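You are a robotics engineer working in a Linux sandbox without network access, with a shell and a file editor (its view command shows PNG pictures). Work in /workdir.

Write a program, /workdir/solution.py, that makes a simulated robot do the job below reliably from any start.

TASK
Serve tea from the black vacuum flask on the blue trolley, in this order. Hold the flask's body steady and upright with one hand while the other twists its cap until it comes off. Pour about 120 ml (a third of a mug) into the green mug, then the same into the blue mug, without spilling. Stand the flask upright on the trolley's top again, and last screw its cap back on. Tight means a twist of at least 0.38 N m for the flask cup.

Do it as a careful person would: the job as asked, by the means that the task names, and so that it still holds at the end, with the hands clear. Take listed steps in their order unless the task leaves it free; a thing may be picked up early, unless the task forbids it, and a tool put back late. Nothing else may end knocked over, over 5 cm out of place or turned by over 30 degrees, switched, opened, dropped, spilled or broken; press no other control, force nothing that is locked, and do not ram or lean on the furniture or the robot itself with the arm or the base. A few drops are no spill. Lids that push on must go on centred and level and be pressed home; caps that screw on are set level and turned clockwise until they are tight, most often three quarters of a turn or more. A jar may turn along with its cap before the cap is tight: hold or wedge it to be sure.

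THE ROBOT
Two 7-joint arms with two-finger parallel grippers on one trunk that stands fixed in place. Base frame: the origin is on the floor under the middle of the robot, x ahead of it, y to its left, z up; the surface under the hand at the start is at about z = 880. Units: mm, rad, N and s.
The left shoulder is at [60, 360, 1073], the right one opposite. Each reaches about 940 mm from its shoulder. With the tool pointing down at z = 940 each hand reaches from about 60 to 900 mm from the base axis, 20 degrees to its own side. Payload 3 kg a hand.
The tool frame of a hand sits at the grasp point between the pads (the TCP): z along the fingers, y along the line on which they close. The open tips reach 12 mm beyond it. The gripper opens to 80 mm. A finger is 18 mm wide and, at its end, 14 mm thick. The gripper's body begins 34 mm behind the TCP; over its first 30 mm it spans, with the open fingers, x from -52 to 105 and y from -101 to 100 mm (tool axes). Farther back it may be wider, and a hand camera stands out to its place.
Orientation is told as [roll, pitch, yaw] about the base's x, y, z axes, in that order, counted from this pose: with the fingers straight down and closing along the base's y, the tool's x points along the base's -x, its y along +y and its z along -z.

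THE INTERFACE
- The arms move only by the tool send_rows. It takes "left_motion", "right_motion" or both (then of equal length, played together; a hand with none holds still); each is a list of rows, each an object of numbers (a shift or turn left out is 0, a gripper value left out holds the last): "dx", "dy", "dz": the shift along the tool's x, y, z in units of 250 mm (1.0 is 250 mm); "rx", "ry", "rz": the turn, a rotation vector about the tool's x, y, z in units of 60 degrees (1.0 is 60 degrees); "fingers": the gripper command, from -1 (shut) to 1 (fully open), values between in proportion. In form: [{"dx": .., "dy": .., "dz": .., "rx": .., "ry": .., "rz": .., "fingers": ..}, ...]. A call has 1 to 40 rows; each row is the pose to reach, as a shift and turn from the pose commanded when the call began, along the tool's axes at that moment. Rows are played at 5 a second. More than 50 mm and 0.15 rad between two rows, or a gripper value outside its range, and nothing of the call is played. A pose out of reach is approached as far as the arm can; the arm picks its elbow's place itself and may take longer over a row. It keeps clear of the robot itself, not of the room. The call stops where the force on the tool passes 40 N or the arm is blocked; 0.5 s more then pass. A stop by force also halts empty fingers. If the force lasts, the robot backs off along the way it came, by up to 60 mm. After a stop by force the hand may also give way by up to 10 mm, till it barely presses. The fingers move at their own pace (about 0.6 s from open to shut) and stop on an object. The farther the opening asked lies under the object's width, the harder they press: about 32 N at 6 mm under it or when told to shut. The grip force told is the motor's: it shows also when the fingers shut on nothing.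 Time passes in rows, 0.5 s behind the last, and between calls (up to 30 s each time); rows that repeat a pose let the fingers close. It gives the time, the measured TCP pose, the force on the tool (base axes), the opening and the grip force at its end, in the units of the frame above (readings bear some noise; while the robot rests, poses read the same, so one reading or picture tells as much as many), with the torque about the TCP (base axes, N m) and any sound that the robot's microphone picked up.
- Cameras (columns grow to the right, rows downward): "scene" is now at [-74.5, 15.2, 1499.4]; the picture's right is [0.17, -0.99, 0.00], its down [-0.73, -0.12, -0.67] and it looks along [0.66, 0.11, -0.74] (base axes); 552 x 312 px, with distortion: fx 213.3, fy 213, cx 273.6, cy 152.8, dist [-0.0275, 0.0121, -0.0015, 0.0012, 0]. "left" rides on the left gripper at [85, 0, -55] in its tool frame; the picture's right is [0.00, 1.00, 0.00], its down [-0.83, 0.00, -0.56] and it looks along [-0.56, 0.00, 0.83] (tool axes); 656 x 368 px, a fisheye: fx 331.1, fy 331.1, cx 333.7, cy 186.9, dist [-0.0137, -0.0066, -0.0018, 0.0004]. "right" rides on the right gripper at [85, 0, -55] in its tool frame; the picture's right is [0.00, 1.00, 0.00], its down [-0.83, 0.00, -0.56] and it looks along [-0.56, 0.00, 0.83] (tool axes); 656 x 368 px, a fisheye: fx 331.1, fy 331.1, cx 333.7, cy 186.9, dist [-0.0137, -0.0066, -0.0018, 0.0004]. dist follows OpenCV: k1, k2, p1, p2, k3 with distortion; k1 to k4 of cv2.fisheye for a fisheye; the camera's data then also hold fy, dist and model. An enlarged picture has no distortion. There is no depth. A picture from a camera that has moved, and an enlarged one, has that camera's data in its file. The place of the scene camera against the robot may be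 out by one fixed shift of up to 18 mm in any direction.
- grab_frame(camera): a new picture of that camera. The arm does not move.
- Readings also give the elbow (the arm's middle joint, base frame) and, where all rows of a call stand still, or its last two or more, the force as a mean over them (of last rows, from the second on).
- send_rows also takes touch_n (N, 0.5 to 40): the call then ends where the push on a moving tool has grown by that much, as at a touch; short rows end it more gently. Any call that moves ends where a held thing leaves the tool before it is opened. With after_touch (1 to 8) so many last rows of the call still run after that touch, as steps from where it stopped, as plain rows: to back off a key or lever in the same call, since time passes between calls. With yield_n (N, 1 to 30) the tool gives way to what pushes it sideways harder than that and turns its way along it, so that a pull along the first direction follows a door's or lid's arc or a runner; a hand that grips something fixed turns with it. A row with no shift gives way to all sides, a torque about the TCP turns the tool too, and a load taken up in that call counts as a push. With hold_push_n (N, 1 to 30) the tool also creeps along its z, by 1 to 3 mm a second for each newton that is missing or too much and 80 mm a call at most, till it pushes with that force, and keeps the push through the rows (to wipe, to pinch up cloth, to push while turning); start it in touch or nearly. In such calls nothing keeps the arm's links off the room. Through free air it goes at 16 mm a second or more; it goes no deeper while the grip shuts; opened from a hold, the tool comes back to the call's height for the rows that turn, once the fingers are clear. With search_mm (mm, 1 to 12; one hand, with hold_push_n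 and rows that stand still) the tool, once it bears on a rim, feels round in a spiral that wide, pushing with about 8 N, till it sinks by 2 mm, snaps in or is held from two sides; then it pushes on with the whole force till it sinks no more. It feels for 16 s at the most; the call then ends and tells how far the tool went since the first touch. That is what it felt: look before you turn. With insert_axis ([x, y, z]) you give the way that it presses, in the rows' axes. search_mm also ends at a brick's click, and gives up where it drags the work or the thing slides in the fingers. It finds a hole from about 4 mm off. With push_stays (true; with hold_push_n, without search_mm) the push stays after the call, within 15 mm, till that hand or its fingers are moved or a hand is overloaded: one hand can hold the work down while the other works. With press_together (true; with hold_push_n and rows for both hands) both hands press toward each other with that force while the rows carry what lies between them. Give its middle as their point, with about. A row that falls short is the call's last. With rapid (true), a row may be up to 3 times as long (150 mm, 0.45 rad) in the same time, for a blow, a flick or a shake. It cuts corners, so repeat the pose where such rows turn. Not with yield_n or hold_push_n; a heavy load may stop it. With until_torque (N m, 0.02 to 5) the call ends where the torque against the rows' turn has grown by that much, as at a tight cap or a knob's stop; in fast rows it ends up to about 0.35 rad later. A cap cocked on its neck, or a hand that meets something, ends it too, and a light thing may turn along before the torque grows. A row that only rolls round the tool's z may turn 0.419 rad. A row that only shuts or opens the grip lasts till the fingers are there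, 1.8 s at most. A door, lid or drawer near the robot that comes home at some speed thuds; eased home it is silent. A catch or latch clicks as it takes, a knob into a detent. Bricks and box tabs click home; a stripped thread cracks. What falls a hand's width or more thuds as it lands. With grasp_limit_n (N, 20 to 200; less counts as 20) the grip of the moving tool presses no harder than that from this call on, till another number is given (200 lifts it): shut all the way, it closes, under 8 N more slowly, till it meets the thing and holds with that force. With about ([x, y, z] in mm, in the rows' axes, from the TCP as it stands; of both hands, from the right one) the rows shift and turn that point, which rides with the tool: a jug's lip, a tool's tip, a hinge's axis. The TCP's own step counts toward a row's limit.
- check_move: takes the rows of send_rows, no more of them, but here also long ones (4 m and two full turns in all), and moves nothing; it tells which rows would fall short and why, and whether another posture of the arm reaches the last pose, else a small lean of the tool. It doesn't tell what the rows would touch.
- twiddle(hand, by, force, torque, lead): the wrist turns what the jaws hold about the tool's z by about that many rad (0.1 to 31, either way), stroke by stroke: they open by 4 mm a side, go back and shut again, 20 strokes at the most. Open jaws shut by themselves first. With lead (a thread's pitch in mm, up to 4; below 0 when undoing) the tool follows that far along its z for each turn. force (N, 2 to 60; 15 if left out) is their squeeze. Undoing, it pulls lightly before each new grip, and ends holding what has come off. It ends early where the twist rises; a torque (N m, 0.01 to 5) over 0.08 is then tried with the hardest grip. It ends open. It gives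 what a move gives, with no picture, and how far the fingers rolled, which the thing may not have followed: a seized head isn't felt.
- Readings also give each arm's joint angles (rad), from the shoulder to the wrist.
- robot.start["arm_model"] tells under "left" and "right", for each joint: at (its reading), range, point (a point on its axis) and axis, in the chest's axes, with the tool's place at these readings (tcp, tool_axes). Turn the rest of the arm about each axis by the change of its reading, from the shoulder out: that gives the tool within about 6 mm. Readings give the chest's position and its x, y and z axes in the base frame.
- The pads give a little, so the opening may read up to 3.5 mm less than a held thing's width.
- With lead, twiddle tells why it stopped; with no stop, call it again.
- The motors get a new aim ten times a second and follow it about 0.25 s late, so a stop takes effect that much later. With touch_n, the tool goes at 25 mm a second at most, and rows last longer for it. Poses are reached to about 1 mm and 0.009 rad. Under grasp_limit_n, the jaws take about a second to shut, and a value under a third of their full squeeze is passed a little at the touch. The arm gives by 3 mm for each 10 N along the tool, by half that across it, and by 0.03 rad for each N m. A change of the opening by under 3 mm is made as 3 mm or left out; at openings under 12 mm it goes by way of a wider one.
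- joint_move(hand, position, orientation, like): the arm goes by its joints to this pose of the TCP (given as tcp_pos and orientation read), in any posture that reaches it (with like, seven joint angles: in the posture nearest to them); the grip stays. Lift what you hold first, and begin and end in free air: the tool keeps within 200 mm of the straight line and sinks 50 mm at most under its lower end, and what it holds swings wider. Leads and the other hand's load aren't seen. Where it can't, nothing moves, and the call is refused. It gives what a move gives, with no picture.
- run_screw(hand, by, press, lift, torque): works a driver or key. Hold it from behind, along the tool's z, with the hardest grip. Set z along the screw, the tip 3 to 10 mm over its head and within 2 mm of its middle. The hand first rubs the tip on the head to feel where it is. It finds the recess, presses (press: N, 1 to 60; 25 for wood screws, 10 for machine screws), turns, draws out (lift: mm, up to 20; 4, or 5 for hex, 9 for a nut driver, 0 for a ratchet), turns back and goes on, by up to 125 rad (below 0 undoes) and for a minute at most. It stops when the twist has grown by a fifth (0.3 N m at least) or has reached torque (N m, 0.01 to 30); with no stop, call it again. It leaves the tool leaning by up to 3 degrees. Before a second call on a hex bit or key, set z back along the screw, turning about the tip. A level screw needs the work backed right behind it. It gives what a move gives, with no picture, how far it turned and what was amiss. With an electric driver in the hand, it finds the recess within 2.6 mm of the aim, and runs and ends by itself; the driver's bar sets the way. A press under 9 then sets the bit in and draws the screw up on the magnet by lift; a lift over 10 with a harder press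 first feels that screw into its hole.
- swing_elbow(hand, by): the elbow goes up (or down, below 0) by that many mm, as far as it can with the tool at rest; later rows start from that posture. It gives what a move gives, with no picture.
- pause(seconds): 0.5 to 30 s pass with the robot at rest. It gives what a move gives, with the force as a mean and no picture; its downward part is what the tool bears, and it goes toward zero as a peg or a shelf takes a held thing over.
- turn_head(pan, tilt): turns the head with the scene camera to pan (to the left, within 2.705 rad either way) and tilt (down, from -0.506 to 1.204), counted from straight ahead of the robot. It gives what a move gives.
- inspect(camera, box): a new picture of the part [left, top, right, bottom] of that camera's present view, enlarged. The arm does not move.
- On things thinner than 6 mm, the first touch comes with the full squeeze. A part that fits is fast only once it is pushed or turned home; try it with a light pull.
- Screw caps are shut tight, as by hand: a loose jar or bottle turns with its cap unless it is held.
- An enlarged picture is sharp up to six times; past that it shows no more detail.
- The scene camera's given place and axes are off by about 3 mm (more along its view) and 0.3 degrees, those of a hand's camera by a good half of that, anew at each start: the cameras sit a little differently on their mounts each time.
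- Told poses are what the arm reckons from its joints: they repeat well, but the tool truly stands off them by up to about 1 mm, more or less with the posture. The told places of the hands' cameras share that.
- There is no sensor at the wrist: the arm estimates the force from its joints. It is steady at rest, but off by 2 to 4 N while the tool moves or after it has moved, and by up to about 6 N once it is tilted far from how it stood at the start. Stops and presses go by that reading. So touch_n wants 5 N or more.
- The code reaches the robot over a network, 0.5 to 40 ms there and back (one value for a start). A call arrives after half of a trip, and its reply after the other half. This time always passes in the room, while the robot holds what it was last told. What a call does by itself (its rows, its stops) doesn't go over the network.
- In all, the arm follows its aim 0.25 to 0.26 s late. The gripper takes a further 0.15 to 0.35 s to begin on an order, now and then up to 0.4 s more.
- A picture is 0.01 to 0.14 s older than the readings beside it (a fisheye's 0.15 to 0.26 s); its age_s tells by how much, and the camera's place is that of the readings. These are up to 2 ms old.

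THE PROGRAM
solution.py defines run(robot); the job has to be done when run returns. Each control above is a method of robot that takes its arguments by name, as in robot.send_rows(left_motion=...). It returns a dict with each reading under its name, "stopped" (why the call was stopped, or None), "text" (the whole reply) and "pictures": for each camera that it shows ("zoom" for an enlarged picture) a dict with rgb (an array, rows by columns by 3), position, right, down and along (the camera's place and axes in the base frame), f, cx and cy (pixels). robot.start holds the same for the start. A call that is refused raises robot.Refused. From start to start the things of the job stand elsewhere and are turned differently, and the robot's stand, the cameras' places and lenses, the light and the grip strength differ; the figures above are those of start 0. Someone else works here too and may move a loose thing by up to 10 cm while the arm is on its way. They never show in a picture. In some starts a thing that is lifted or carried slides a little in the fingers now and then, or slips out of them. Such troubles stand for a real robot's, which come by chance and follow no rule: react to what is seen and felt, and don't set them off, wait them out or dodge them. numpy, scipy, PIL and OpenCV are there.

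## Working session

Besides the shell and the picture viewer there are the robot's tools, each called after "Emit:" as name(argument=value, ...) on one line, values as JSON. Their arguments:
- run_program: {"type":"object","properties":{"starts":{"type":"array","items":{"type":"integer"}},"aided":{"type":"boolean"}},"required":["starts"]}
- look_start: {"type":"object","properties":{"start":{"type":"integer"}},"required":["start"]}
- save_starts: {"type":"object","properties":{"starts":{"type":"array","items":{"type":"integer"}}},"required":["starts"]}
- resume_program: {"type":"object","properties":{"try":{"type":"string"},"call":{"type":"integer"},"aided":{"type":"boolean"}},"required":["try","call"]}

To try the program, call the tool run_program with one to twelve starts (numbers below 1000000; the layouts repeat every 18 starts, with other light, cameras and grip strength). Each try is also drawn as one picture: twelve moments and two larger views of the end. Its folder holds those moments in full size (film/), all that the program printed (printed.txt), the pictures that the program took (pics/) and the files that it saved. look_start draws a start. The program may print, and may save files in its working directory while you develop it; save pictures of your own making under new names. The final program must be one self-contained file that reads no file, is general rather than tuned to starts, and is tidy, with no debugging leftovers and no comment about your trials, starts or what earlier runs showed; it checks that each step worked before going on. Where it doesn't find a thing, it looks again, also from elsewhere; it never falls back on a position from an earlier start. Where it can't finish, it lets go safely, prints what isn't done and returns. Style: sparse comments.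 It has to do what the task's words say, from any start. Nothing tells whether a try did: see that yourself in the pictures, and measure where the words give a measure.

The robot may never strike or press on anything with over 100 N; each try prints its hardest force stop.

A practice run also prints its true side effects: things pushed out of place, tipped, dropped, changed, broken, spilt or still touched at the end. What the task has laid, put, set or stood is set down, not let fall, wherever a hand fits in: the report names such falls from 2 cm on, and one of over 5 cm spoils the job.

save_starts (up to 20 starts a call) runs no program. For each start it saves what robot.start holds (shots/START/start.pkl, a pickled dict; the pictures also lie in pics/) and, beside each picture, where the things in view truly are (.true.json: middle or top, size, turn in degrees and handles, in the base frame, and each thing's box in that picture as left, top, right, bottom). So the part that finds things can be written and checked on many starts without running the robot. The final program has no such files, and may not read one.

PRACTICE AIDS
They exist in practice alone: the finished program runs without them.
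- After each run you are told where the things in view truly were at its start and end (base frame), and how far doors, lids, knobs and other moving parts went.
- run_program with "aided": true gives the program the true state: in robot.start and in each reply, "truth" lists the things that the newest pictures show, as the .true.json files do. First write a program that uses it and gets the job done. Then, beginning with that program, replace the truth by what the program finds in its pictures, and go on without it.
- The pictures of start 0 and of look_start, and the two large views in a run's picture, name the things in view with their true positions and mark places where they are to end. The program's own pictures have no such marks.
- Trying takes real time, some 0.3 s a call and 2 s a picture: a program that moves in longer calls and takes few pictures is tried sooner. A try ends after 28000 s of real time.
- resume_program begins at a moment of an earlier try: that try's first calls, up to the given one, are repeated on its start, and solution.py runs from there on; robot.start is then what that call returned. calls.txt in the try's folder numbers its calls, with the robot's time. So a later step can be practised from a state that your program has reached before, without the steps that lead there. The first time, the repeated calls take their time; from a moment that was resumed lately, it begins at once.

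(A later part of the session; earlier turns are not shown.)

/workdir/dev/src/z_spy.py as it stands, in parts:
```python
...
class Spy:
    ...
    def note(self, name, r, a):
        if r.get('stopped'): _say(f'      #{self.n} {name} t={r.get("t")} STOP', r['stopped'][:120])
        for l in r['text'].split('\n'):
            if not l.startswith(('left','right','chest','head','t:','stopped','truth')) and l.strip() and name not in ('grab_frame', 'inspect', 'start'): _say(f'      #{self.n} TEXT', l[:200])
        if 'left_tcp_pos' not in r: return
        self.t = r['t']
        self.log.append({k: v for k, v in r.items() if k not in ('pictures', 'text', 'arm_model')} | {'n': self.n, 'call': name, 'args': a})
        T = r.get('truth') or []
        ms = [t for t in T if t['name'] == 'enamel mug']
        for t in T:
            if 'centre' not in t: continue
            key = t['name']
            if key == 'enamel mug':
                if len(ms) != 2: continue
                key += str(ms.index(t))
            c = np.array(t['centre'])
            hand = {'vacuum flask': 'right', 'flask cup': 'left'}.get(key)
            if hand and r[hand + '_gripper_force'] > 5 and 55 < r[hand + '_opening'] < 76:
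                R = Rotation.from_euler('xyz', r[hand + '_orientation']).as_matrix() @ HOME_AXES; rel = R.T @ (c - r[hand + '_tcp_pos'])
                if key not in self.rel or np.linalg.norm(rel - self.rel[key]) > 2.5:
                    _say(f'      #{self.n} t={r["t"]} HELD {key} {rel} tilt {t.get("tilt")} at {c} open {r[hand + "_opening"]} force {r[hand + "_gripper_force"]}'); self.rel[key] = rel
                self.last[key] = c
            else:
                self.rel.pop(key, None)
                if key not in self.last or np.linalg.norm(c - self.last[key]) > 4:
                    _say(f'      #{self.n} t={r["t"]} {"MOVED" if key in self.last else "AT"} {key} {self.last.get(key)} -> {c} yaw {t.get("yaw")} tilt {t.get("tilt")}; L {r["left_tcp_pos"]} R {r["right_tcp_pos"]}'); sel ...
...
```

```bash
cd /workdir; grep -v "tilt .* ml" runs/019_start3/dev.txt | cut -c1-210; for k in 0 6 8; do echo == $k; grep -E "cap_in|flask cup|STOP|take_cap|lift_|set_cap|TEXT" runs/019_start$k/dev.txt | cut -c1-200; done
```

```text
      #0 t=0.0 AT vacuum flask None -> [ 480. -142. 1002.] yaw -141.0 tilt 0; L [470.0, 120.0, 1311.8] R [495.5, -246.9, 1299.2]
      #0 t=0.0 AT enamel mug0 None -> [394. 139. 923.] yaw -175.0 tilt 0; L [470.0, 120.0, 1311.8] R [495.5, -246.9, 1299.2]
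      #0 t=0.0 AT enamel mug1 None -> [773.  71. 923.] yaw -28.0 tilt 0; L [470.0, 120.0, 1311.8] R [495.5, -246.9, 1299.2]
      #0 t=0.0 AT flask cup None -> [ 480. -142. 1102.] yaw -141.0 tilt 0; L [470.0, 120.0, 1311.8] R [495.5, -246.9, 1299.2]
   #0 t=0.0 mount_shift = [-1.2 -0.6 -1.1]
   #0 t=0.0 mount_shift = [ 0.8 -0.4 -0.9]
#0 t=0.0 > find_trolley
   #3 t=2.5 trolley_in = ([651.  21.], 0.00)
   #7 t=8.4 trolley_in = ([650.  32.], 0.00)
   #7 t=8.4 mugs_in = {blue: [759.91  78.97 959.2 ], green: [408.91 141.06 959.2 ]}
   #11 t=9.9 mugs_in = {blue: [758.47  81.05 963.65], green: [410.94 142.3  963.65]}
top 884.4454604308473
#11 t=9.9 > take_flask
   #14 t=11.1 flask_from_above = [ 468.   -145.    884.45]
#14 t=11.1 > reach_for_flask
   #14 t=11.1 plan_grasp = (1.57, 210.00)
   #18 t=17.7 mugs_in = {blue: [758.33  80.82 963.65], green: [410.83 142.33 963.65]}
   #21 t=20.6 flask_ahead = [ 481.75 -139.75  884.45]
   #24 t=23.4 flask_ahead = [ 480.75 -140.75  884.45]
#26 t=27.2 > close_on_flask
   #28 t=28.2 flask_in_hand = ([ 0.    0.94 13.43], [-1.   -0.   -0.02], 0.85)
      #30 t=31.2 HELD vacuum flask [ 2.12 -0.08  4.99] tilt 0 at [ 480. -142. 1002.] open 71.0 force 37.0
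   #30 t=31.2 close_on_flask = True
   #30 t=31.2 reach_for_flask = [ 480.75 -140.75  884.45]
   #30 t=31.2 plan_stand = ([ 479.49 -120.97  884.45], ..)
   #30 t=31.2 plan_pour = (Pour[90. 45.], ..)
   #30 t=31.2 plan_pour = (Pour[20. 45.], ..)
   #30 t=31.2 plan_cap_place = ([559.49 139.03 921.45], ..)
#33 t=38.9 > twist_off
#34 t=40.0 > grip_on_neck
      #36 t=42.6 HELD flask cup [0.89 0.34 6.7 ] tilt 0 at [ 480. -142. 1102.] open 71.5 force 36.6
   #36 t=42.6 grip_on_neck = True
#42 t=53.1 > grip_on_neck
      #44 t=55.7 HELD flask cup [1.31 0.26 7.2 ] tilt 0 at [ 480. -142. 1104.] open 71.3 force 36.6
   #44 t=55.7 grip_on_neck = True
#47 t=61.2 > lift_off_neck
#47 t=61.2 > lift_cap
   #50 t=64.6 cap_hangs_low = False
   #50 t=64.6 lift_cap = True
#51 t=66.8 > set_cap_down
      #58 send_rows t=77.7 STOP stopped in row 9 (left hand): the force on the tool changed by as much as was asked; the commanded pose now lies on the 
#62 t=86.5 > fill
   #64 t=87.5 mugs_in = {blue: [758.1   81.06 963.65], green: [410.55 142.67 963.65]}
   #64 t=87.5 cap_in = [559.99 141.53 884.45]
   #65 t=87.5 flask_in_hand = ([0.   0.1  4.62], [-1.   -0.   -0.01], 0.76)
   #65 t=87.5 plan_pour = (Pour[90. 45.], ..)
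#65 t=87.5 > carry
   #75 t=97.6 carry = True
   #77 t=98.6 mugs_in = {blue: [758.15  81.14 963.65], green: [410.79 142.76 963.65]}
   #77 t=98.6 cap_in = [561.49 141.03 884.45]
#77 t=98.6 > carry
      #82 t=103.3 HELD vacuum flask [4.65 0.07 5.46] tilt 34 at [ 411.    3. 1017.] open 71.0 force 36.9
   #84 t=105.2 carry = True
   #84 t=105.2 plan_view = (-0.87, ([ 349.85  215.01 1218.62], ..))
   #87 t=108.5 mugs_in = {green: [407.32 142.46 963.65], blue: [755.61  80.48 963.65]}
#87 t=108.5 > pour_portion
#88 t=108.5 > let_run
   #90 t=108.5 flask_in_hand = ([0.   0.09 5.63], [-1.    0.01 -0.04], 0.74)
   #90 t=108.5 mouth_shift = None
   #99 t=112.2 flask_in_hand = ([0.   0.09 5.62], [-1.    0.   -0.04], 0.75)
   #99 t=112.2 mouth_shift = [ 0.  1. -3.]
   #108 t=115.5 flask_in_hand = ([0.   0.35 5.5 ], [-1.    0.01 -0.04], 0.75)
   #108 t=115.5 mouth_shift = [ 0.   1.  -2.5]
   #117 t=119.1 flask_in_hand = ([0.   0.35 5.5 ], [-1.    0.01 -0.04], 0.76)
   #117 t=119.1 mouth_shift = [-2.  3. -1.]
   #126 t=122.4 flask_in_hand = ([ 0.   -0.18  5.5 ], [-1.    0.   -0.04], 0.74)
   #126 t=122.4 mouth_shift = [ 1. -3. -6.]
   #146 t=130.4 let_run = (Pour[90. 45.], 85.95)
   #150 t=135.2 pour_portion = 123.27
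#152 t=141.8 > fill
   #154 t=142.8 mugs_in = {blue: [758.46  80.76 963.65], green: [411.21 142.6  963.65]}
   #154 t=142.8 cap_in = [561.49 141.53 884.45]
   #155 t=142.8 flask_in_hand = ([0.   0.09 5.37], [-1.    0.   -0.04], 0.63)
   #155 t=142.8 plan_pour = (Pour[20. 45.], ..)
#155 t=142.8 > carry
   #168 t=156.0 carry = True
   #170 t=157.0 mugs_in = {blue: [758.36  80.8  963.65], green: [411.33 142.55 963.65]}
   #170 t=157.0 cap_in = [561.49 141.53 884.45]
#170 t=157.0 > carry
   #177 t=164.2 carry = True
   #177 t=164.2 plan_view = (-1.40, ([ 742.06  173.76 1218.62], ..))
   #180 t=167.5 mugs_in = {blue: [759.03  81.5  963.65], green: [413.88 142.41 963.65]}
#180 t=167.5 > pour_portion
#181 t=167.5 > let_run
   #183 t=167.5 flask_in_hand = ([0.   0.09 5.37], [-1.    0.   -0.04], 0.67)
   #183 t=167.5 mouth_shift = [ 1. -1.  2.]
   #192 t=171.2 flask_in_hand = ([0.  0.  5.5], [-1.    0.   -0.04], 0.72)
   #192 t=171.2 mouth_shift = None
   #201 t=174.6 flask_in_hand = ([0.   0.53 5.5 ], [-1.    0.01 -0.04], 0.60)
   #201 t=174.6 mouth_shift = None
   #210 t=177.9 flask_in_hand = ([0.   0.26 5.13], [-1.    0.01 -0.05], 0.52)
   #210 t=177.9 mouth_shift = None
   #219 t=181.3 flask_in_hand = ([ 0.   -0.    5.75], [-1.    0.   -0.04], 0.52)
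   #219 t=181.3 mouth_shift = None
   #235 t=187.7 let_run = (Pour[20. 45.], 91.43)
   #239 t=192.9 pour_portion = 123.27
#241 t=198.2 > stand_flask
   #243 t=199.2 mugs_in = {blue: [758.27  81.01 963.65], green: [411.36 142.85 963.65]}
   #243 t=199.2 cap_in = [559.99 140.53 884.45]
   #244 t=199.2 flask_in_hand = ([ 0.   -0.18  5.5 ], [-1.    0.   -0.04], 0.72)
   #244 t=199.2 plan_stand = ([ 479.49 -120.97  884.45], ..)
#244 t=199.2 > carry
      #251 t=206.1 HELD vacuum flask [7.28 0.43 5.98] tilt 0 at [ 478. -121. 1020.] open 71.0 force 36.1
   #251 t=206.1 carry = True
   #253 t=207.1 mugs_in = {blue: [758.03  81.03 963.65], green: [411.3  142.76 963.65]}
   #253 t=207.1 cap_in = [560.49 142.03 884.45]
#253 t=207.1 > put_down
   #254 t=207.1 flask_in_hand = ([ 0.   -0.18  5.51], [-1.   -0.01 -0.04], 0.83)
      #256 send_rows t=210.2 STOP stopped in row 7 (right hand): the force on the tool changed by as much as was asked; the commanded pose now lies on the
      #257 send_rows t=211.1 STOP stopped in row 2 (right hand): the force on the tool changed by as much as was asked; the commanded pose now lies on the
#258 t=212.2 > close_on_flask
   #260 t=213.3 flask_in_hand = ([ 0.   -0.18  4.  ], [-1.   -0.   -0.05], 0.86)
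      #262 t=216.3 HELD vacuum flask [2.4  0.32 5.2 ] tilt 0 at [ 480. -122. 1002.] open 71.0 force 36.8
   #262 t=216.3 close_on_flask = True
#263 t=217.2 > take_cap
   #267 t=223.3 mugs_in = {green: [413.52 140.61 963.65]}
   #267 t=223.3 cap_in = [560.99 140.53 884.45]
      #270 t=229.3 HELD flask cup [-0.55 -0.13  7.1 ] tilt 0 at [560. 140. 915.] open 71.5 force 37.4
#270 t=229.3 > lift_cap
   #273 t=233.2 cap_hangs_low = False
   #273 t=233.2 lift_cap = True
#277 t=237.7 > seat_cap
      #282 send_rows t=246.6 STOP stopped in row 10 (left hand): the force on the tool changed by as much as was asked; the commanded pose now lies on the
      #283 send_rows t=253.6 STOP stopped in row 5 (left hand): it sank and bears again, or is held from two sides; the commanded pose is now the measured
      #283 TEXT the left tool went since the first touch: [-1.7, -1.3, -46.8]
#283 t=253.6 > grip_on_neck
      #286 t=257.4 HELD flask cup [-0.51 -0.13  6.7 ] tilt 0 at [ 481. -122. 1106.] open 70.8 force 37.3
   #286 t=257.4 grip_on_neck = True
   #286 t=257.4 seat_cap = True
#286 t=257.4 > twist_on
#289 t=271.0 > grip_on_neck
      #291 t=273.6 HELD flask cup [ 0.33 -0.01  6.3 ] tilt 0 at [ 481. -122. 1103.] open 70.6 force 36.6
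   #291 t=273.6 grip_on_neck = True
      #292 send_rows t=279.8 STOP stopped in row 19 (left hand): the torque grew by the amount asked; the commanded pose is now the measured one
   #296 t=283.4 twist_on = True
#296 t=283.4 > clear_left
#299 t=286.8 > clear_right
   #304 t=293.6 flask_ahead = [ 480.93 -121.07  884.4 ]
== 0
      #0 t=0.0 AT flask cup None -> [ 475.  -66. 1102.] yaw -3.0 tilt 0; L [552.9, 276.2, 1322.7] R [565.7, -248.7, 1282.0]
      #36 t=47.5 HELD flask cup [0.58 0.04 7.  ] tilt 0 at [ 475.  -66. 1102.] open 70.6 force 32.4
      #44 t=60.7 HELD flask cup [ 0.33 -0.23  9.5 ] tilt 0 at [ 475.  -66. 1104.] open 71.4 force 31.8
#47 t=66.5 > lift_off_neck
#47 t=66.5 > lift_cap
   #50 t=69.8 lift_cap = True
#51 t=72.0 > set_cap_down
      #58 send_rows t=82.1 STOP stopped in row 9 (left hand): the force on the tool changed by as much as was asked; the commanded pose now lies on the 
   #64 t=90.7 cap_in = [694.37 -86.67 885.52]
   #73 t=98.3 cap_in = [693.37 -84.67 885.52]
   #163 t=149.1 cap_in = [693.87 -86.17 885.52]
   #176 t=160.4 cap_in = [692.37 -85.67 885.52]
   #242 t=202.3 cap_in = [695.87 -84.67 885.52]
   #250 t=208.4 cap_in = [694.87 -85.67 885.52]
      #253 send_rows t=211.5 STOP stopped in row 7 (right hand): the force on the tool changed by as much as was asked; the commanded pose now lies on the
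      #254 send_rows t=212.5 STOP stopped in row 3 (right hand): the force on the tool changed by as much as was asked; the commanded pose now lies on the
#260 t=219.7 > take_cap
   #264 t=225.0 cap_in = [696.87 -85.17 885.52]
      #268 t=232.8 HELD flask cup [-0.54  0.01  8.2 ] tilt 0 at [696. -86. 914.] open 71.1 force 32.0
#268 t=232.8 > lift_cap
   #271 t=236.1 lift_cap = True
      #280 send_rows t=251.5 STOP stopped in row 22 (left hand): the force on the tool changed by as much as was asked; the commanded pose now lies on the
      #283 t=255.3 HELD flask cup [-1.36 -0.37  7.3 ] tilt 0 at [ 476.  -66. 1106.] open 71.1 force 32.5
      #288 t=271.7 HELD flask cup [ 0.07 -0.22  7.5 ] tilt 0 at [ 475.  -66. 1103.] open 70.6 force 32.2
      #289 send_rows t=278.5 STOP stopped in row 20 (left hand): the torque grew by the amount asked; the commanded pose is now the measured one
== 6
      #0 t=0.0 AT flask cup None -> [ 451. -213. 1102.] yaw -78.0 tilt 0; L [483.1, 46.7, 1273.9] R [475.7, -380.3, 1283.7]
      #36 t=41.8 HELD flask cup [0.99 0.19 7.5 ] tilt 0 at [ 451. -213. 1102.] open 72.4 force 28.0
      #44 t=54.6 HELD flask cup [0.43 0.06 8.  ] tilt 0 at [ 451. -213. 1104.] open 72.4 force 28.2
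#47 t=60.0 > lift_off_neck
#47 t=60.0 > lift_cap
   #50 t=63.3 lift_cap = True
#51 t=65.4 > set_cap_down
      #58 send_rows t=76.3 STOP stopped in row 9 (left hand): the force on the tool changed by as much as was asked; the commanded pose now lies on the 
   #64 t=84.6 cap_in = [430.93  69.79 885.14]
   #77 t=97.1 cap_in = [429.43  70.29 885.14]
   #156 t=141.1 cap_in = [429.43  69.79 885.14]
   #164 t=147.2 cap_in = [429.43  69.79 885.14]
   #243 t=192.7 cap_in = [429.43  70.79 885.14]
   #249 t=196.9 cap_in = [428.93  70.29 885.14]
      #252 send_rows t=199.8 STOP stopped in row 6 (right hand): the force on the tool changed by as much as was asked; the commanded pose now lies on the
      #253 send_rows t=200.8 STOP stopped in row 2 (right hand): the force on the tool changed by as much as was asked; the commanded pose now lies on the
#259 t=206.9 > take_cap
   #263 t=211.6 cap_in = [430.43  67.29 885.14]
      #266 t=218.0 HELD flask cup [ 1.61 -0.33  7.7 ] tilt 0 at [429.  68. 914.] open 72.4 force 28.0
#266 t=218.0 > lift_cap
   #269 t=221.1 lift_cap = True
      #278 send_rows t=235.4 STOP stopped in row 10 (left hand): the force on the tool changed by as much as was asked; the commanded pose now lies on the
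      #279 TEXT the left tool went since the first touch: [2.1, -1.0, 0.1]
      #282 t=259.4 HELD flask cup [-0.36 -0.3   3.2 ] tilt 0 at [ 412. -173. 1106.] open 72.4 force 27.8
      #287 t=274.1 HELD flask cup [-0.5  -0.35  7.7 ] tilt 0 at [ 412. -173. 1103.] open 72.4 force 27.9
      #288 send_rows t=279.7 STOP stopped in row 20 (left hand): the torque grew by the amount asked; the commanded pose is now the measured one
== 8
      #0 t=0.0 AT flask cup None -> [ 435. -159. 1102.] yaw 123.0 tilt 0; L [468.2, 125.6, 1356.6] R [567.7, -356.5, 1267.9]
      #36 t=43.0 HELD flask cup [-0.28 -0.42  7.  ] tilt 0 at [ 435. -159. 1102.] open 72.2 force 26.8
      #44 t=56.1 HELD flask cup [-0.55 -0.27  7.7 ] tilt 0 at [ 435. -159. 1104.] open 72.2 force 26.3
#47 t=61.6 > lift_off_neck
#47 t=61.6 > lift_cap
   #50 t=64.9 lift_cap = True
#51 t=67.1 > set_cap_down
      #58 send_rows t=77.5 STOP stopped in row 9 (left hand): the force on the tool changed by as much as was asked; the commanded pose now lies on the 
   #64 t=86.9 cap_in = [ 634.44 -119.61  884.68]
   #71 t=92.2 cap_in = [ 634.44 -118.61  884.68]
   #146 t=132.2 cap_in = [ 633.44 -118.61  884.68]
   #155 t=139.6 cap_in = [ 631.94 -116.61  884.68]
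      #163 send_rows t=148.0 STOP stopped in row 5 (left hand): the arm was blocked (hand on something outside); the commanded pose is now the measured on
      #163 TEXT the left wrist leant on something, up to 42 N
      #163 TEXT hardest press of base, trunk or arm so far: 40 N
      #163 TEXT stops so far: 1
      #164 TEXT the left wrist leant on something, up to 19 N
      #164 TEXT hardest press of base, trunk or arm so far: 40 N
      #164 TEXT stops so far: 1
      #169 TEXT the left wrist leant on something, up to 11 N
      #169 TEXT hardest press of base, trunk or arm so far: 40 N
      #169 TEXT stops so far: 1
      #171 TEXT the left wrist leant on something, up to 11 N
      #171 TEXT hardest press of base, trunk or arm so far: 40 N
      #171 TEXT stops so far: 1
      #173 TEXT the left wrist leant on something, up to 11 N
      #173 TEXT hardest press of base, trunk or arm so far: 40 N
      #173 TEXT stops so far: 1
      #175 TEXT the left wrist leant on something, up to 11 N
      #175 TEXT hardest press of base, trunk or arm so far: 40 N
      #175 TEXT stops so far: 1
      #178 TEXT the left wrist leant on something, up to 11 N
      #178 TEXT hardest press of base, trunk or arm so far: 40 N
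      #178 TEXT stops so far: 1
      #180 TEXT the left wrist leant on something, up to 11 N
      #180 TEXT hardest press of base, trunk or arm so far: 40 N
      #180 TEXT stops so far: 1
      #182 TEXT the left wrist leant on something, up to 13 N
      #182 TEXT hardest press of base, trunk or arm so far: 40 N
      #182 TEXT stops so far: 1
      #184 TEXT the left wrist leant on something, up to 11 N
      #184 TEXT hardest press of base, trunk or arm so far: 40 N
      #184 TEXT stops so far: 1
      #187 TEXT the left wrist leant on something, up to 12 N
      #187 TEXT hardest press of base, trunk or arm so far: 40 N
      #187 TEXT stops so far: 1
      #189 TEXT the left wrist leant on something, up to 11 N
      #189 TEXT hardest press of base, trunk or arm so far: 40 N
      #189 TEXT stops so far: 1
      #191 TEXT the left wrist leant on something, up to 12 N
      #191 TEXT hardest press of base, trunk or arm so far: 40 N
      #191 TEXT stops so far: 1
      #193 TEXT the left wrist leant on something, up to 12 N
      #193 TEXT hardest press of base, trunk or arm so far: 40 N
      #193 TEXT stops so far: 1
      #196 TEXT the left wrist leant on something, up to 11 N
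      #196 TEXT hardest press of base, trunk or arm so far: 40 N
      #196 TEXT stops so far: 1
      #198 TEXT the left wrist leant on something, up to 12 N
      #198 TEXT hardest press of base, trunk or arm so far: 40 N
      #198 TEXT stops so far: 1
      #200 TEXT the left wrist leant on something, up to 11 N
      #200 TEXT hardest press of base, trunk or arm so far: 40 N
      #200 TEXT stops so far: 1
      #202 TEXT the left wrist leant on something, up to 12 N
      #202 TEXT hardest press of base, trunk or arm so far: 40 N
      #202 TEXT stops so far: 1
      #205 TEXT the left wrist leant on something, up to 12 N
      #205 TEXT hardest press of base, trunk or arm so far: 40 N
      #205 TEXT stops so far: 1
      #207 TEXT the left wrist leant on something, up to 12 N
      #207 TEXT hardest press of base, trunk or arm so far: 40 N
      #207 TEXT stops so far: 1
      #209 TEXT the left wrist leant on something, up to 12 N
      #209 TEXT hardest press of base, trunk or arm so far: 40 N
      #209 TEXT stops so far: 1
      #211 TEXT the left wrist leant on something, up to 12 N
      #211 TEXT hardest press of base, trunk or arm so far: 40 N
      #211 TEXT stops so far: 1
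      #213 TEXT the left wrist leant on something, up to 12 N
      #213 TEXT hardest press of base, trunk or arm so far: 40 N
      #213 TEXT stops so far: 1
      #215 TEXT the left wrist leant on something, up to 12 N
      #215 TEXT hardest press of base, trunk or arm so far: 40 N
      #215 TEXT stops so far: 1
      #217 TEXT the left wrist leant on something, up to 12 N
      #217 TEXT hardest press of base, trunk or arm so far: 40 N
      #217 TEXT stops so far: 1
      #219 TEXT the left wrist leant on something, up to 12 N
      #219 TEXT hardest press of base, trunk or arm so far: 40 N
      #219 TEXT stops so far: 1
      #221 TEXT the left wrist leant on something, up to 12 N
      #221 TEXT hardest press of base, trunk or arm so far: 40 N
      #221 TEXT stops so far: 1
      #223 TEXT the left wrist leant on something, up to 12 N
      #223 TEXT hardest press of base, trunk or arm so far: 40 N
      #223 TEXT stops so far: 1
      #225 TEXT the left wrist leant on something, up to 12 N
      #225 TEXT hardest press of base, trunk or arm so far: 40 N
      #225 TEXT stops so far: 1
      #227 TEXT the left wrist leant on something, up to 13 N
      #227 TEXT hardest press of base, trunk or arm so far: 40 N
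      #227 TEXT stops so far: 1
      #228 TEXT the left wrist leant on something, up to 12 N
      #228 TEXT hardest press of base, trunk or arm so far: 40 N
      #228 TEXT stops so far: 1
      #230 TEXT the left wrist leant on something, up to 13 N
      #230 TEXT hardest press of base, trunk or arm so far: 40 N
      #230 TEXT stops so far: 1
      #231 TEXT the left wrist leant on something, up to 14 N
      #231 TEXT hardest press of base, trunk or arm so far: 40 N
      #231 TEXT stops so far: 1
      #232 TEXT hardest press of base, trunk or arm so far: 40 N
      #232 TEXT stops so far: 1
      #233 TEXT hardest press of base, trunk or arm so far: 40 N
      #233 TEXT stops so far: 1
   #234 t=183.3 cap_in = [ 635.94 -117.61  884.68]
      #236 TEXT hardest press of base, trunk or arm so far: 40 N
      #236 TEXT stops so far: 1
      #237 TEXT hardest press of base, trunk or arm so far: 40 N
      #237 TEXT stops so far: 1
      #238 TEXT hardest press of base, trunk or arm so far: 40 N
      #238 TEXT stops so far: 1
      #239 TEXT hardest press of base, trunk or arm so far: 40 N
      #239 TEXT stops so far: 1
      #240 TEXT hardest press of base, trunk or arm so far: 40 N
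      #240 TEXT stops so far: 1
      #241 TEXT hardest press of base, trunk or arm so far: 40 N
      #241 TEXT stops so far: 1
      #242 TEXT hardest press of base, trunk or arm so far: 40 N
      #242 TEXT stops so far: 1
   #243 t=191.0 cap_in = [ 634.44 -118.11  884.68]
      #245 TEXT hardest press of base, trunk or arm so far: 40 N
      #245 TEXT stops so far: 1
      #246 send_rows t=194.2 STOP stopped in row 8 (right hand): the force on the tool changed by as much as was asked; the commanded pose now lies on the
      #246 TEXT hardest press of base, trunk or arm so far: 40 N
      #246 TEXT stops so far: 1
      #247 send_rows t=195.2 STOP stopped in row 2 (right hand): the force on the tool changed by as much as was asked; the commanded pose now lies on the
      #247 TEXT hardest press of base, trunk or arm so far: 40 N
      #247 TEXT stops so far: 1
      #248 TEXT hardest press of base, trunk or arm so far: 40 N
      #248 TEXT stops so far: 1
      #249 TEXT hardest press of base, trunk or arm so far: 40 N
      #249 TEXT stops so far: 1
      #251 TEXT hardest press of base, trunk or arm so far: 40 N
      #251 TEXT stops so far: 1
      #252 TEXT hardest press of base, trunk or arm so far: 40 N
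      #252 TEXT stops so far: 1
      #253 TEXT hardest press of base, trunk or arm so far: 40 N
      #253 TEXT stops so far: 1
#253 t=201.2 > take_cap
      #254 TEXT hardest press of base, trunk or arm so far: 40 N
      #254 TEXT stops so far: 1
      #255 TEXT hardest press of base, trunk or arm so far: 40 N
      #255 TEXT stops so far: 1
      #256 TEXT hardest press of base, trunk or arm so far: 40 N
      #256 TEXT stops so far: 1
   #257 t=207.7 cap_in = [ 634.94 -119.11  884.68]
      #258 TEXT hardest press of base, trunk or arm so far: 40 N
      #258 TEXT stops so far: 1
      #259 TEXT hardest press of base, trunk or arm so far: 40 N
      #259 TEXT stops so far: 1
      #260 TEXT hardest press of base, trunk or arm so far: 40 N
      #260 TEXT stops so far: 1
      #260 t=213.8 HELD flask cup [-0.2  -0.47  6.6 ] tilt 0 at [ 635. -118.  915.] open 71.0 force 27.0
#260 t=213.8 > lift_cap
      #261 TEXT hardest press of base, trunk or arm so far: 40 N
      #261 TEXT stops so far: 1
      #262 TEXT hardest press of base, trunk or arm so far: 40 N
      #262 TEXT stops so far: 1
   #263 t=216.9 lift_cap = True
      #264 TEXT hardest press of base, trunk or arm so far: 40 N
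      #264 TEXT stops so far: 1
      #265 TEXT hardest press of base, trunk or arm so far: 40 N
      #265 TEXT stops so far: 1
      #266 TEXT hardest press of base, trunk or arm so far: 40 N
      #266 TEXT stops so far: 1
      #267 TEXT hardest press of base, trunk or arm so far: 40 N
      #267 TEXT stops so far: 1
      #268 TEXT hardest press of base, trunk or arm so far: 40 N
      #268 TEXT stops so far: 1
      #269 TEXT hardest press of base, trunk or arm so far: 40 N
      #269 TEXT stops so far: 1
      #270 TEXT hardest press of base, trunk or arm so far: 40 N
      #270 TEXT stops so far: 1
      #271 TEXT hardest press of base, trunk or arm so far: 40 N
      #271 TEXT stops so far: 1
      #272 send_rows t=232.0 STOP stopped in row 22 (left hand): the force on the tool changed by as much as was asked; the commanded pose now lies on the
      #272 TEXT hardest press of base, trunk or arm so far: 40 N
      #272 TEXT stops so far: 1
      #273 TEXT hardest press of base, trunk or arm so far: 40 N
      #273 TEXT stops so far: 1
      #274 TEXT hardest press of base, trunk or arm so far: 40 N
      #274 TEXT stops so far: 1
      #275 TEXT hardest press of base, trunk or arm so far: 40 N
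      #275 TEXT stops so far: 1
      #275 t=235.8 HELD flask cup [ 0.85 -0.06  6.6 ] tilt 0 at [ 435. -160. 1106.] open 71.3 force 27.2
      #276 TEXT hardest press of base, trunk or arm so far: 40 N
      #276 TEXT stops so far: 1
      #277 TEXT hardest press of base, trunk or arm so far: 40 N
      #277 TEXT stops so far: 1
      #278 TEXT hardest press of base, trunk or arm so far: 40 N
      #278 TEXT stops so far: 1
      #279 TEXT hardest press of base, trunk or arm so far: 40 N
      #279 TEXT stops so far: 1
      #280 TEXT hardest press of base, trunk or arm so far: 40 N
      #280 TEXT stops so far: 1
      #280 t=251.3 HELD flask cup [-0.27 -0.1   6.3 ] tilt 0 at [ 435. -160. 1103.] open 70.7 force 27.2
      #281 send_rows t=254.2 STOP stopped in row 7 (left hand): the torque grew by the amount asked; the commanded pose is now the measured one
      #281 TEXT hardest press of base, trunk or arm so far: 40 N
      #281 TEXT stops so far: 1
      #282 TEXT hardest press of base, trunk or arm so far: 40 N
      #282 TEXT stops so far: 1
      #283 TEXT hardest press of base, trunk or arm so far: 40 N
      #283 TEXT stops so far: 1
      #284 TEXT hardest press of base, trunk or arm so far: 40 N
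      #284 TEXT stops so far: 1
      #285 TEXT hardest press of base, trunk or arm so far: 40 N
      #285 TEXT stops so far: 1
      #286 TEXT hardest press of base, trunk or arm so far: 40 N
      #286 TEXT stops so far: 1
      #287 TEXT hardest press of base, trunk or arm so far: 40 N
      #287 TEXT stops so far: 1
      #288 TEXT hardest press of base, trunk or arm so far: 40 N
      #288 TEXT stops so far: 1
      #289 TEXT hardest press of base, trunk or arm so far: 40 N
      #289 TEXT stops so far: 1
      #290 TEXT hardest press of base, trunk or arm so far: 40 N
      #290 TEXT stops so far: 1
      #291 TEXT hardest press of base, trunk or arm so far: 40 N
      #291 TEXT stops so far: 1
      #292 TEXT hardest press of base, trunk or arm so far: 40 N
      #292 TEXT stops so far: 1
      #293 TEXT hardest press of base, trunk or arm so far: 40 N
      #293 TEXT stops so far: 1
      #294 TEXT hardest press of base, trunk or arm so far: 40 N
      #294 TEXT stops so far: 1
      #295 TEXT hardest press of base, trunk or arm so far: 40 N
      #295 TEXT stops so far: 1
      #296 TEXT hardest press of base, trunk or arm so far: 40 N
      #296 TEXT stops so far: 1
      #297 TEXT hardest press of base, trunk or arm so far: 40 N
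      #297 TEXT stops so far: 1
      #297 t=269.8 HELD flask cup [0.66 0.16 8.  ] tilt 0 at [ 435. -160. 1102.] open 71.9 force 26.7
      #298 send_rows t=271.6 STOP stopped in row 7 (left hand): the torque grew by the amount asked; the commanded pose is now the measured one
      #298 TEXT hardest press of base, trunk or arm so far: 40 N
      #298 TEXT stops so far: 1
      #299 TEXT hardest press of base, trunk or arm so far: 40 N
      #299 TEXT stops so far: 1
      #300 TEXT hardest press of base, trunk or arm so far: 40 N
      #300 TEXT stops so far: 1
      #301 TEXT hardest press of base, trunk or arm so far: 40 N
      #301 TEXT stops so far: 1
      #302 TEXT hardest press of base, trunk or arm so far: 40 N
      #302 TEXT stops so far: 1
      #303 TEXT hardest press of base, trunk or arm so far: 40 N
      #303 TEXT stops so far: 1
      #304 TEXT hardest press of base, trunk or arm so far: 40 N
      #304 TEXT stops so far: 1
      #305 TEXT hardest press of base, trunk or arm so far: 40 N
      #305 TEXT stops so far: 1
      #306 TEXT hardest press of base, trunk or arm so far: 40 N
      #306 TEXT stops so far: 1
      #307 TEXT hardest press of base, trunk or arm so far: 40 N
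      #307 TEXT stops so far: 1
      #309 TEXT hardest press of base, trunk or arm so far: 40 N
      #309 TEXT stops so far: 1
```

View /workdir/runs/019_start3/film.png

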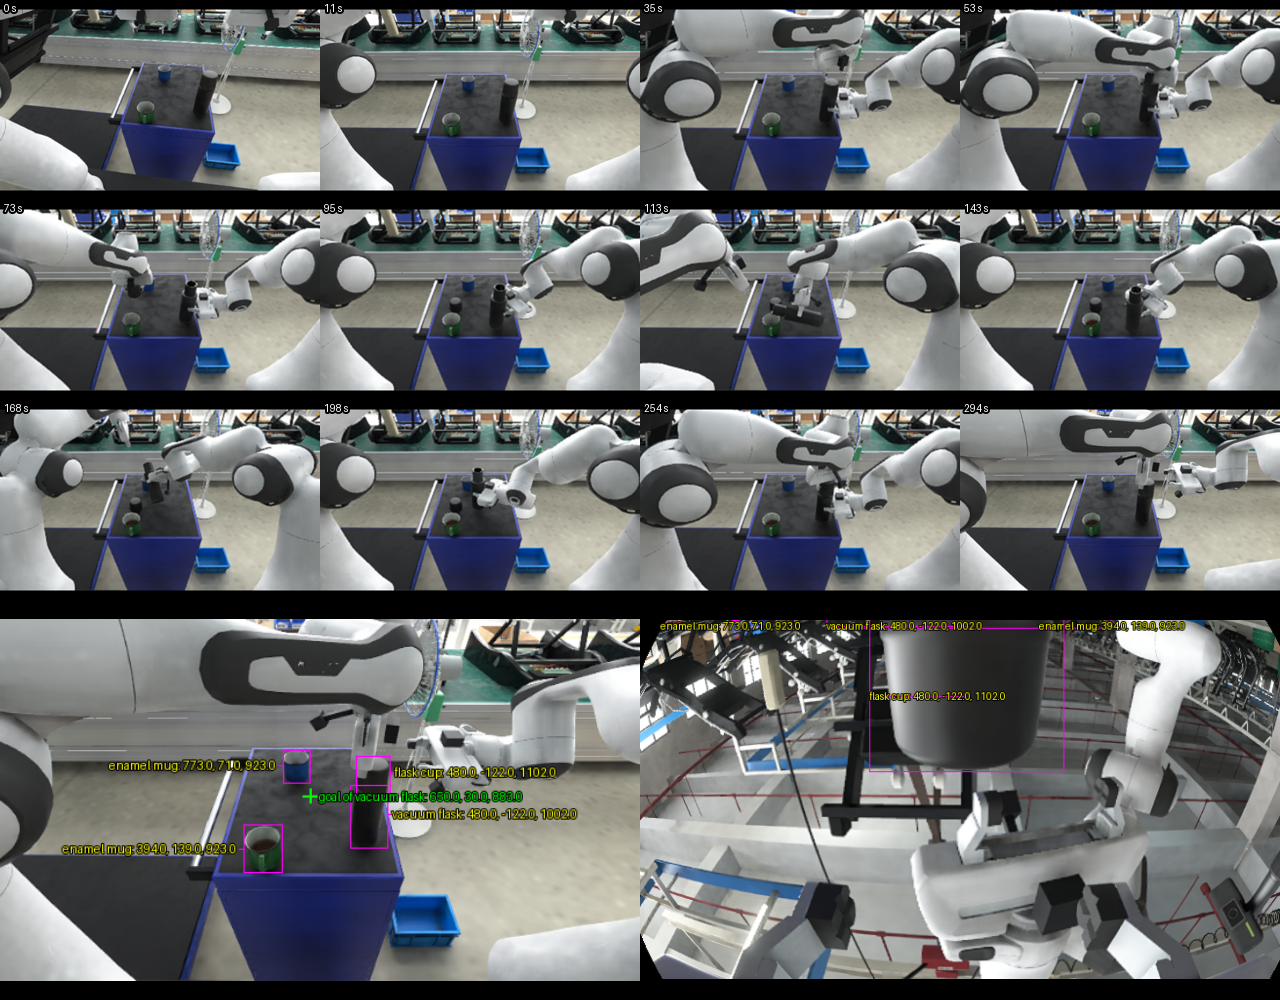

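```bash
cd /workdir; sed -i "s/if not l.startswith(('left','right','chest','head','t:','stopped','truth'))/if not l.startswith(('left','right','chest','head','t:','stopped','truth','hardest','stops so'))/" dev/src/z_spy.py; cat dev/lg.py; grep -E "plan_view|plan_pour|> fill" runs/019_start8/dev.txt | cut -c1-200; python3 dev/lg.py runs/019_start8 160 165 left | cut -c1-260; python3 dev/lg.py runs/019_start8 278 302 left | cut -c1-260; ls runs/019_start8/film
```

```text
import pickle, sys, numpy as np
np.set_printoptions(precision=2, suppress=True, linewidth=220)
L = pickle.load(open(sys.argv[1] + '/log.pkl', 'rb'))
a, b = int(sys.argv[2]), int(sys.argv[3]); hands = sys.argv[4:] or ['left', 'right']
for r in L:
    if a <= r['n'] <= b and r['call'] not in ('inspect', 'grab_frame'):
        s = f"#{r['n']} {r['call'][:5]} t={r['t']}"
        for h in hands:
            s += f" {h[0].upper()} {np.array(r[h+'_tcp_pos'])} F{np.array(r.get(h+'_mean force', r[h+'_wrist_force']))} o{r[h+'_opening']} q{np.array(r[h+'_joint angles'])}"
        s += ' ' + ' '.join(f"{t['name'][:5]}{[int(x) for x in t['centre']]}t{t.get('tilt')}" for t in r.get('truth') or [] if 'flask' in t['name'])
        print(s, (r['stopped'] or '')[:60])
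   #30 t=31.1 plan_pour = (Pour[60. 45.], ..)
   #30 t=31.1 plan_pour = (Pour[80. 30.], ..)
#62 t=85.9 > fill
   #65 t=86.9 plan_pour = (Pour[60. 45.], ..)
   #78 t=98.7 plan_view = (-1.40, ([ 502.31   86.04 1218.85], ..))
#144 t=131.2 > fill
   #147 t=132.2 plan_pour = (Pour[80. 30.], ..)
   #162 t=146.1 plan_view = (-2.09, ([ 491.11  277.28 1320.61], ..))
#160 send_ t=144.2 L [ 557.3  141.8 1343.3] F[ 1.3 -1.2 -2.6] o80.0 q[ 0.22  0.04  0.19  1.32  0.02  1.77 -1.16] vacuu[388, 5, 1018]t35 flask[635, -119, 914]t0 
#161 send_ t=145.2 L [ 557.3  141.8 1343.3] F[ 1.4  0.3 -2.2] o80.0 q[ 0.22  0.04  0.19  1.32  0.02  1.77 -1.16] vacuu[390, 15, 1012]t43 flask[635, -119, 914]t0 
#162 send_ t=146.1 L [ 557.3  141.6 1343.3] F[ 1.5 -0.8 -2.1] o80.0 q[ 0.22  0.04  0.19  1.32  0.02  1.77 -1.16] vacuu[391, 25, 1003]t49 flask[635, -119, 914]t0 
#163 send_ t=148.0 L [ 492.1  261.1 1319.7] F[ 1.8 -3.5 -0.8] o80.0 q[ 0.12 -0.24 -0.01  1.69  0.23  1.8  -1.96] vacuu[391, 25, 1003]t50 flask[635, -119, 914]t0 stopped in row 5 (left hand): the arm was blocked (hand on s
#164 pause t=149.0 L [ 491.7  260.4 1319.5] F[ 2.04 -1.23 -0.66] o80.0 q[ 0.12 -0.24 -0.01  1.69  0.23  1.8  -1.96] vacuu[392, 25, 1003]t50 flask[635, -119, 914]t0 
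#278 send_ t=248.8 L [ 436.1 -160.2 1107.1] F[ 1.   0.1 -2.5] o80.0 q[ 0.74  0.27  0.24  1.62 -0.07  1.25  1.22] vacuu[435, -160, 1002]t0 flask[435, -160, 1103]t0 
#279 send_ t=249.5 L [ 434.9 -160.3 1109.3] F[ 1.8 -1.6 -2.2] o80.0 q[ 0.74  0.27  0.24  1.61 -0.07  1.26  1.22] vacuu[435, -160, 1002]t0 flask[435, -160, 1103]t0 
#280 send_ t=251.3 L [ 434.7 -160.  1109.3] F[ 1.05 -0.85 -2.08] o70.7 q[ 0.74  0.27  0.24  1.62 -0.07  1.26  1.22] vacuu[435, -160, 1002]t0 flask[435, -160, 1103]t0 
#281 send_ t=254.2 L [ 435.1 -160.  1108.9] F[-0.4  0.1 -0.3] o70.7 q[ 0.68  0.28  0.3   1.62 -0.09  1.26  0.59] vacuu[435, -160, 1002]t0 flask[435, -160, 1103]t0 stopped in row 7 (left hand): the torque grew by the amount 
#282 send_ t=255.1 L [ 435.  -160.  1108.8] F[ 1.3  0.1 -1.4] o70.7 q[ 0.68  0.28  0.31  1.62 -0.09  1.26  0.53] vacuu[435, -160, 1002]t0 flask[435, -160, 1103]t0 
#283 send_ t=256.0 L [ 435.  -160.  1108.8] F[ 2.7 -1.2 -1. ] o70.7 q[ 0.67  0.28  0.32  1.62 -0.09  1.26  0.46] vacuu[435, -160, 1002]t0 flask[435, -160, 1103]t0 
#284 send_ t=256.9 L [ 435.  -160.1 1108.6] F[-0.5 -2.3 -3.6] o70.7 q[ 0.67  0.28  0.32  1.62 -0.1   1.26  0.41] vacuu[435, -160, 1002]t0 flask[435, -160, 1103]t0 
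#285 send_ t=257.8 L [ 434.9 -160.2 1108.6] F[-0.1  0.2 -1.7] o70.7 q[ 0.66  0.28  0.33  1.62 -0.1   1.26  0.34] vacuu[435, -160, 1002]t0 flask[435, -160, 1102]t0 
#286 send_ t=258.7 L [ 434.9 -160.1 1108.6] F[ 2.6 -0.5 -1.5] o70.7 q[ 0.65  0.28  0.34  1.62 -0.1   1.25  0.28] vacuu[435, -160, 1002]t0 flask[435, -160, 1102]t0 
#287 send_ t=259.6 L [ 434.9 -160.2 1108.5] F[ 0.7  1.  -1.6] o70.7 q[ 0.65  0.28  0.34  1.62 -0.1   1.25  0.22] vacuu[435, -160, 1002]t0 flask[435, -160, 1102]t0 
#288 send_ t=260.6 L [ 434.9 -160.1 1108.5] F[ 0.9 -1.3 -2.4] o70.7 q[ 0.64  0.28  0.35  1.62 -0.1   1.25  0.16] vacuu[435, -160, 1002]t0 flask[435, -160, 1102]t0 
#289 send_ t=261.5 L [ 434.8 -160.1 1108.4] F[-0.6  1.7 -2.3] o70.7 q[ 0.64  0.28  0.35  1.62 -0.1   1.25  0.09] vacuu[435, -160, 1002]t0 flask[435, -160, 1102]t0 
#290 send_ t=262.4 L [ 434.8 -160.1 1108.4] F[ 2.1 -0.7 -2.1] o70.7 q[ 0.63  0.28  0.36  1.62 -0.11  1.25  0.03] vacuu[435, -160, 1002]t0 flask[435, -160, 1102]t0 
#291 send_ t=263.3 L [ 434.9 -160.4 1108.4] F[ 1.9 -1.5 -0.9] o70.7 q[ 0.63  0.28  0.37  1.62 -0.11  1.26 -0.03] vacuu[435, -160, 1002]t0 flask[435, -160, 1102]t0 
#292 send_ t=264.2 L [ 434.9 -160.1 1108.3] F[ 2.4 -1.1 -1.5] o70.7 q[ 0.62  0.28  0.38  1.62 -0.11  1.25 -0.1 ] vacuu[435, -160, 1002]t0 flask[435, -160, 1102]t0 
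#293 send_ t=265.1 L [ 434.9 -160.3 1108.3] F[ 1.8 -1.2 -1.6] o70.7 q[ 0.61  0.28  0.38  1.62 -0.11  1.25 -0.15] vacuu[435, -160, 1002]t0 flask[435, -160, 1102]t0 
#294 send_ t=266.2 L [ 434.9 -160.3 1108.2] F[ 1.74 -1.55 -1.76] o80.0 q[ 0.61  0.28  0.38  1.62 -0.11  1.25 -0.15] vacuu[435, -160, 1002]t0 flask[435, -160, 1102]t0 
#295 send_ t=267.5 L [ 435.2 -160.1 1108.9] F[ 2.6 -3.4 -1.9] o80.0 q[ 0.74  0.27  0.24  1.62 -0.07  1.26  1.28] vacuu[435, -160, 1002]t0 flask[435, -160, 1102]t0 
#296 send_ t=268.2 L [ 434.9 -160.2 1109.7] F[ 1.1 -1.5 -0.5] o80.0 q[ 0.74  0.27  0.24  1.62 -0.07  1.26  1.27] vacuu[435, -160, 1002]t0 flask[435, -160, 1102]t0 
#297 send_ t=269.8 L [ 435.7 -160.  1110. ] F[ 0.69 -1.71 -1.66] o71.9 q[ 0.73  0.28  0.24  1.61 -0.07  1.27  1.27] vacuu[435, -160, 1002]t0 flask[435, -160, 1102]t0 
#298 send_ t=271.6 L [ 435.8 -160.2 1109.7] F[-0.1 -0.7 -0.4] o71.9 q[ 0.68  0.28  0.3   1.61 -0.08  1.27  0.73] vacuu[435, -160, 1002]t0 flask[435, -160, 1102]t0 stopped in row 7 (left hand): the torque grew by the amount 
#299 send_ t=272.5 L [ 436.1 -160.  1109.7] F[ 1.9 -1.1 -1.8] o71.9 q[ 0.68  0.28  0.3   1.61 -0.09  1.27  0.69] vacuu[435, -159, 1002]t0 flask[435, -160, 1102]t0 
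#300 send_ t=273.4 L [ 436.1 -160.1 1109.7] F[ 2.1  0.1 -1. ] o71.9 q[ 0.68  0.28  0.31  1.61 -0.09  1.27  0.63] vacuu[435, -159, 1002]t0 flask[435, -160, 1102]t0 
#301 send_ t=274.3 L [ 436.1 -160.1 1109.6] F[ 0.5 -2.6 -0.2] o71.9 q[ 0.67  0.28  0.31  1.61 -0.09  1.27  0.58] vacuu[435, -159, 1002]t0 flask[435, -159, 1102]t0 
#302 send_ t=275.6 L [ 436.1 -160.1 1109.7] F[-0.16 -2.53 -1.12] o80.0 q[ 0.67  0.28  0.32  1.61 -0.09  1.27  0.56] vacuu[435, -160, 1002]t0 flask[435, -160, 1102]t0 
00_0s.png
01_11s.png
02_35s.png
03_53s.png
04_72s.png
05_94s.png
06_111s.png
07_139s.png
08_164s.png
09_194s.png
10_246s.png
11_285s.png
```

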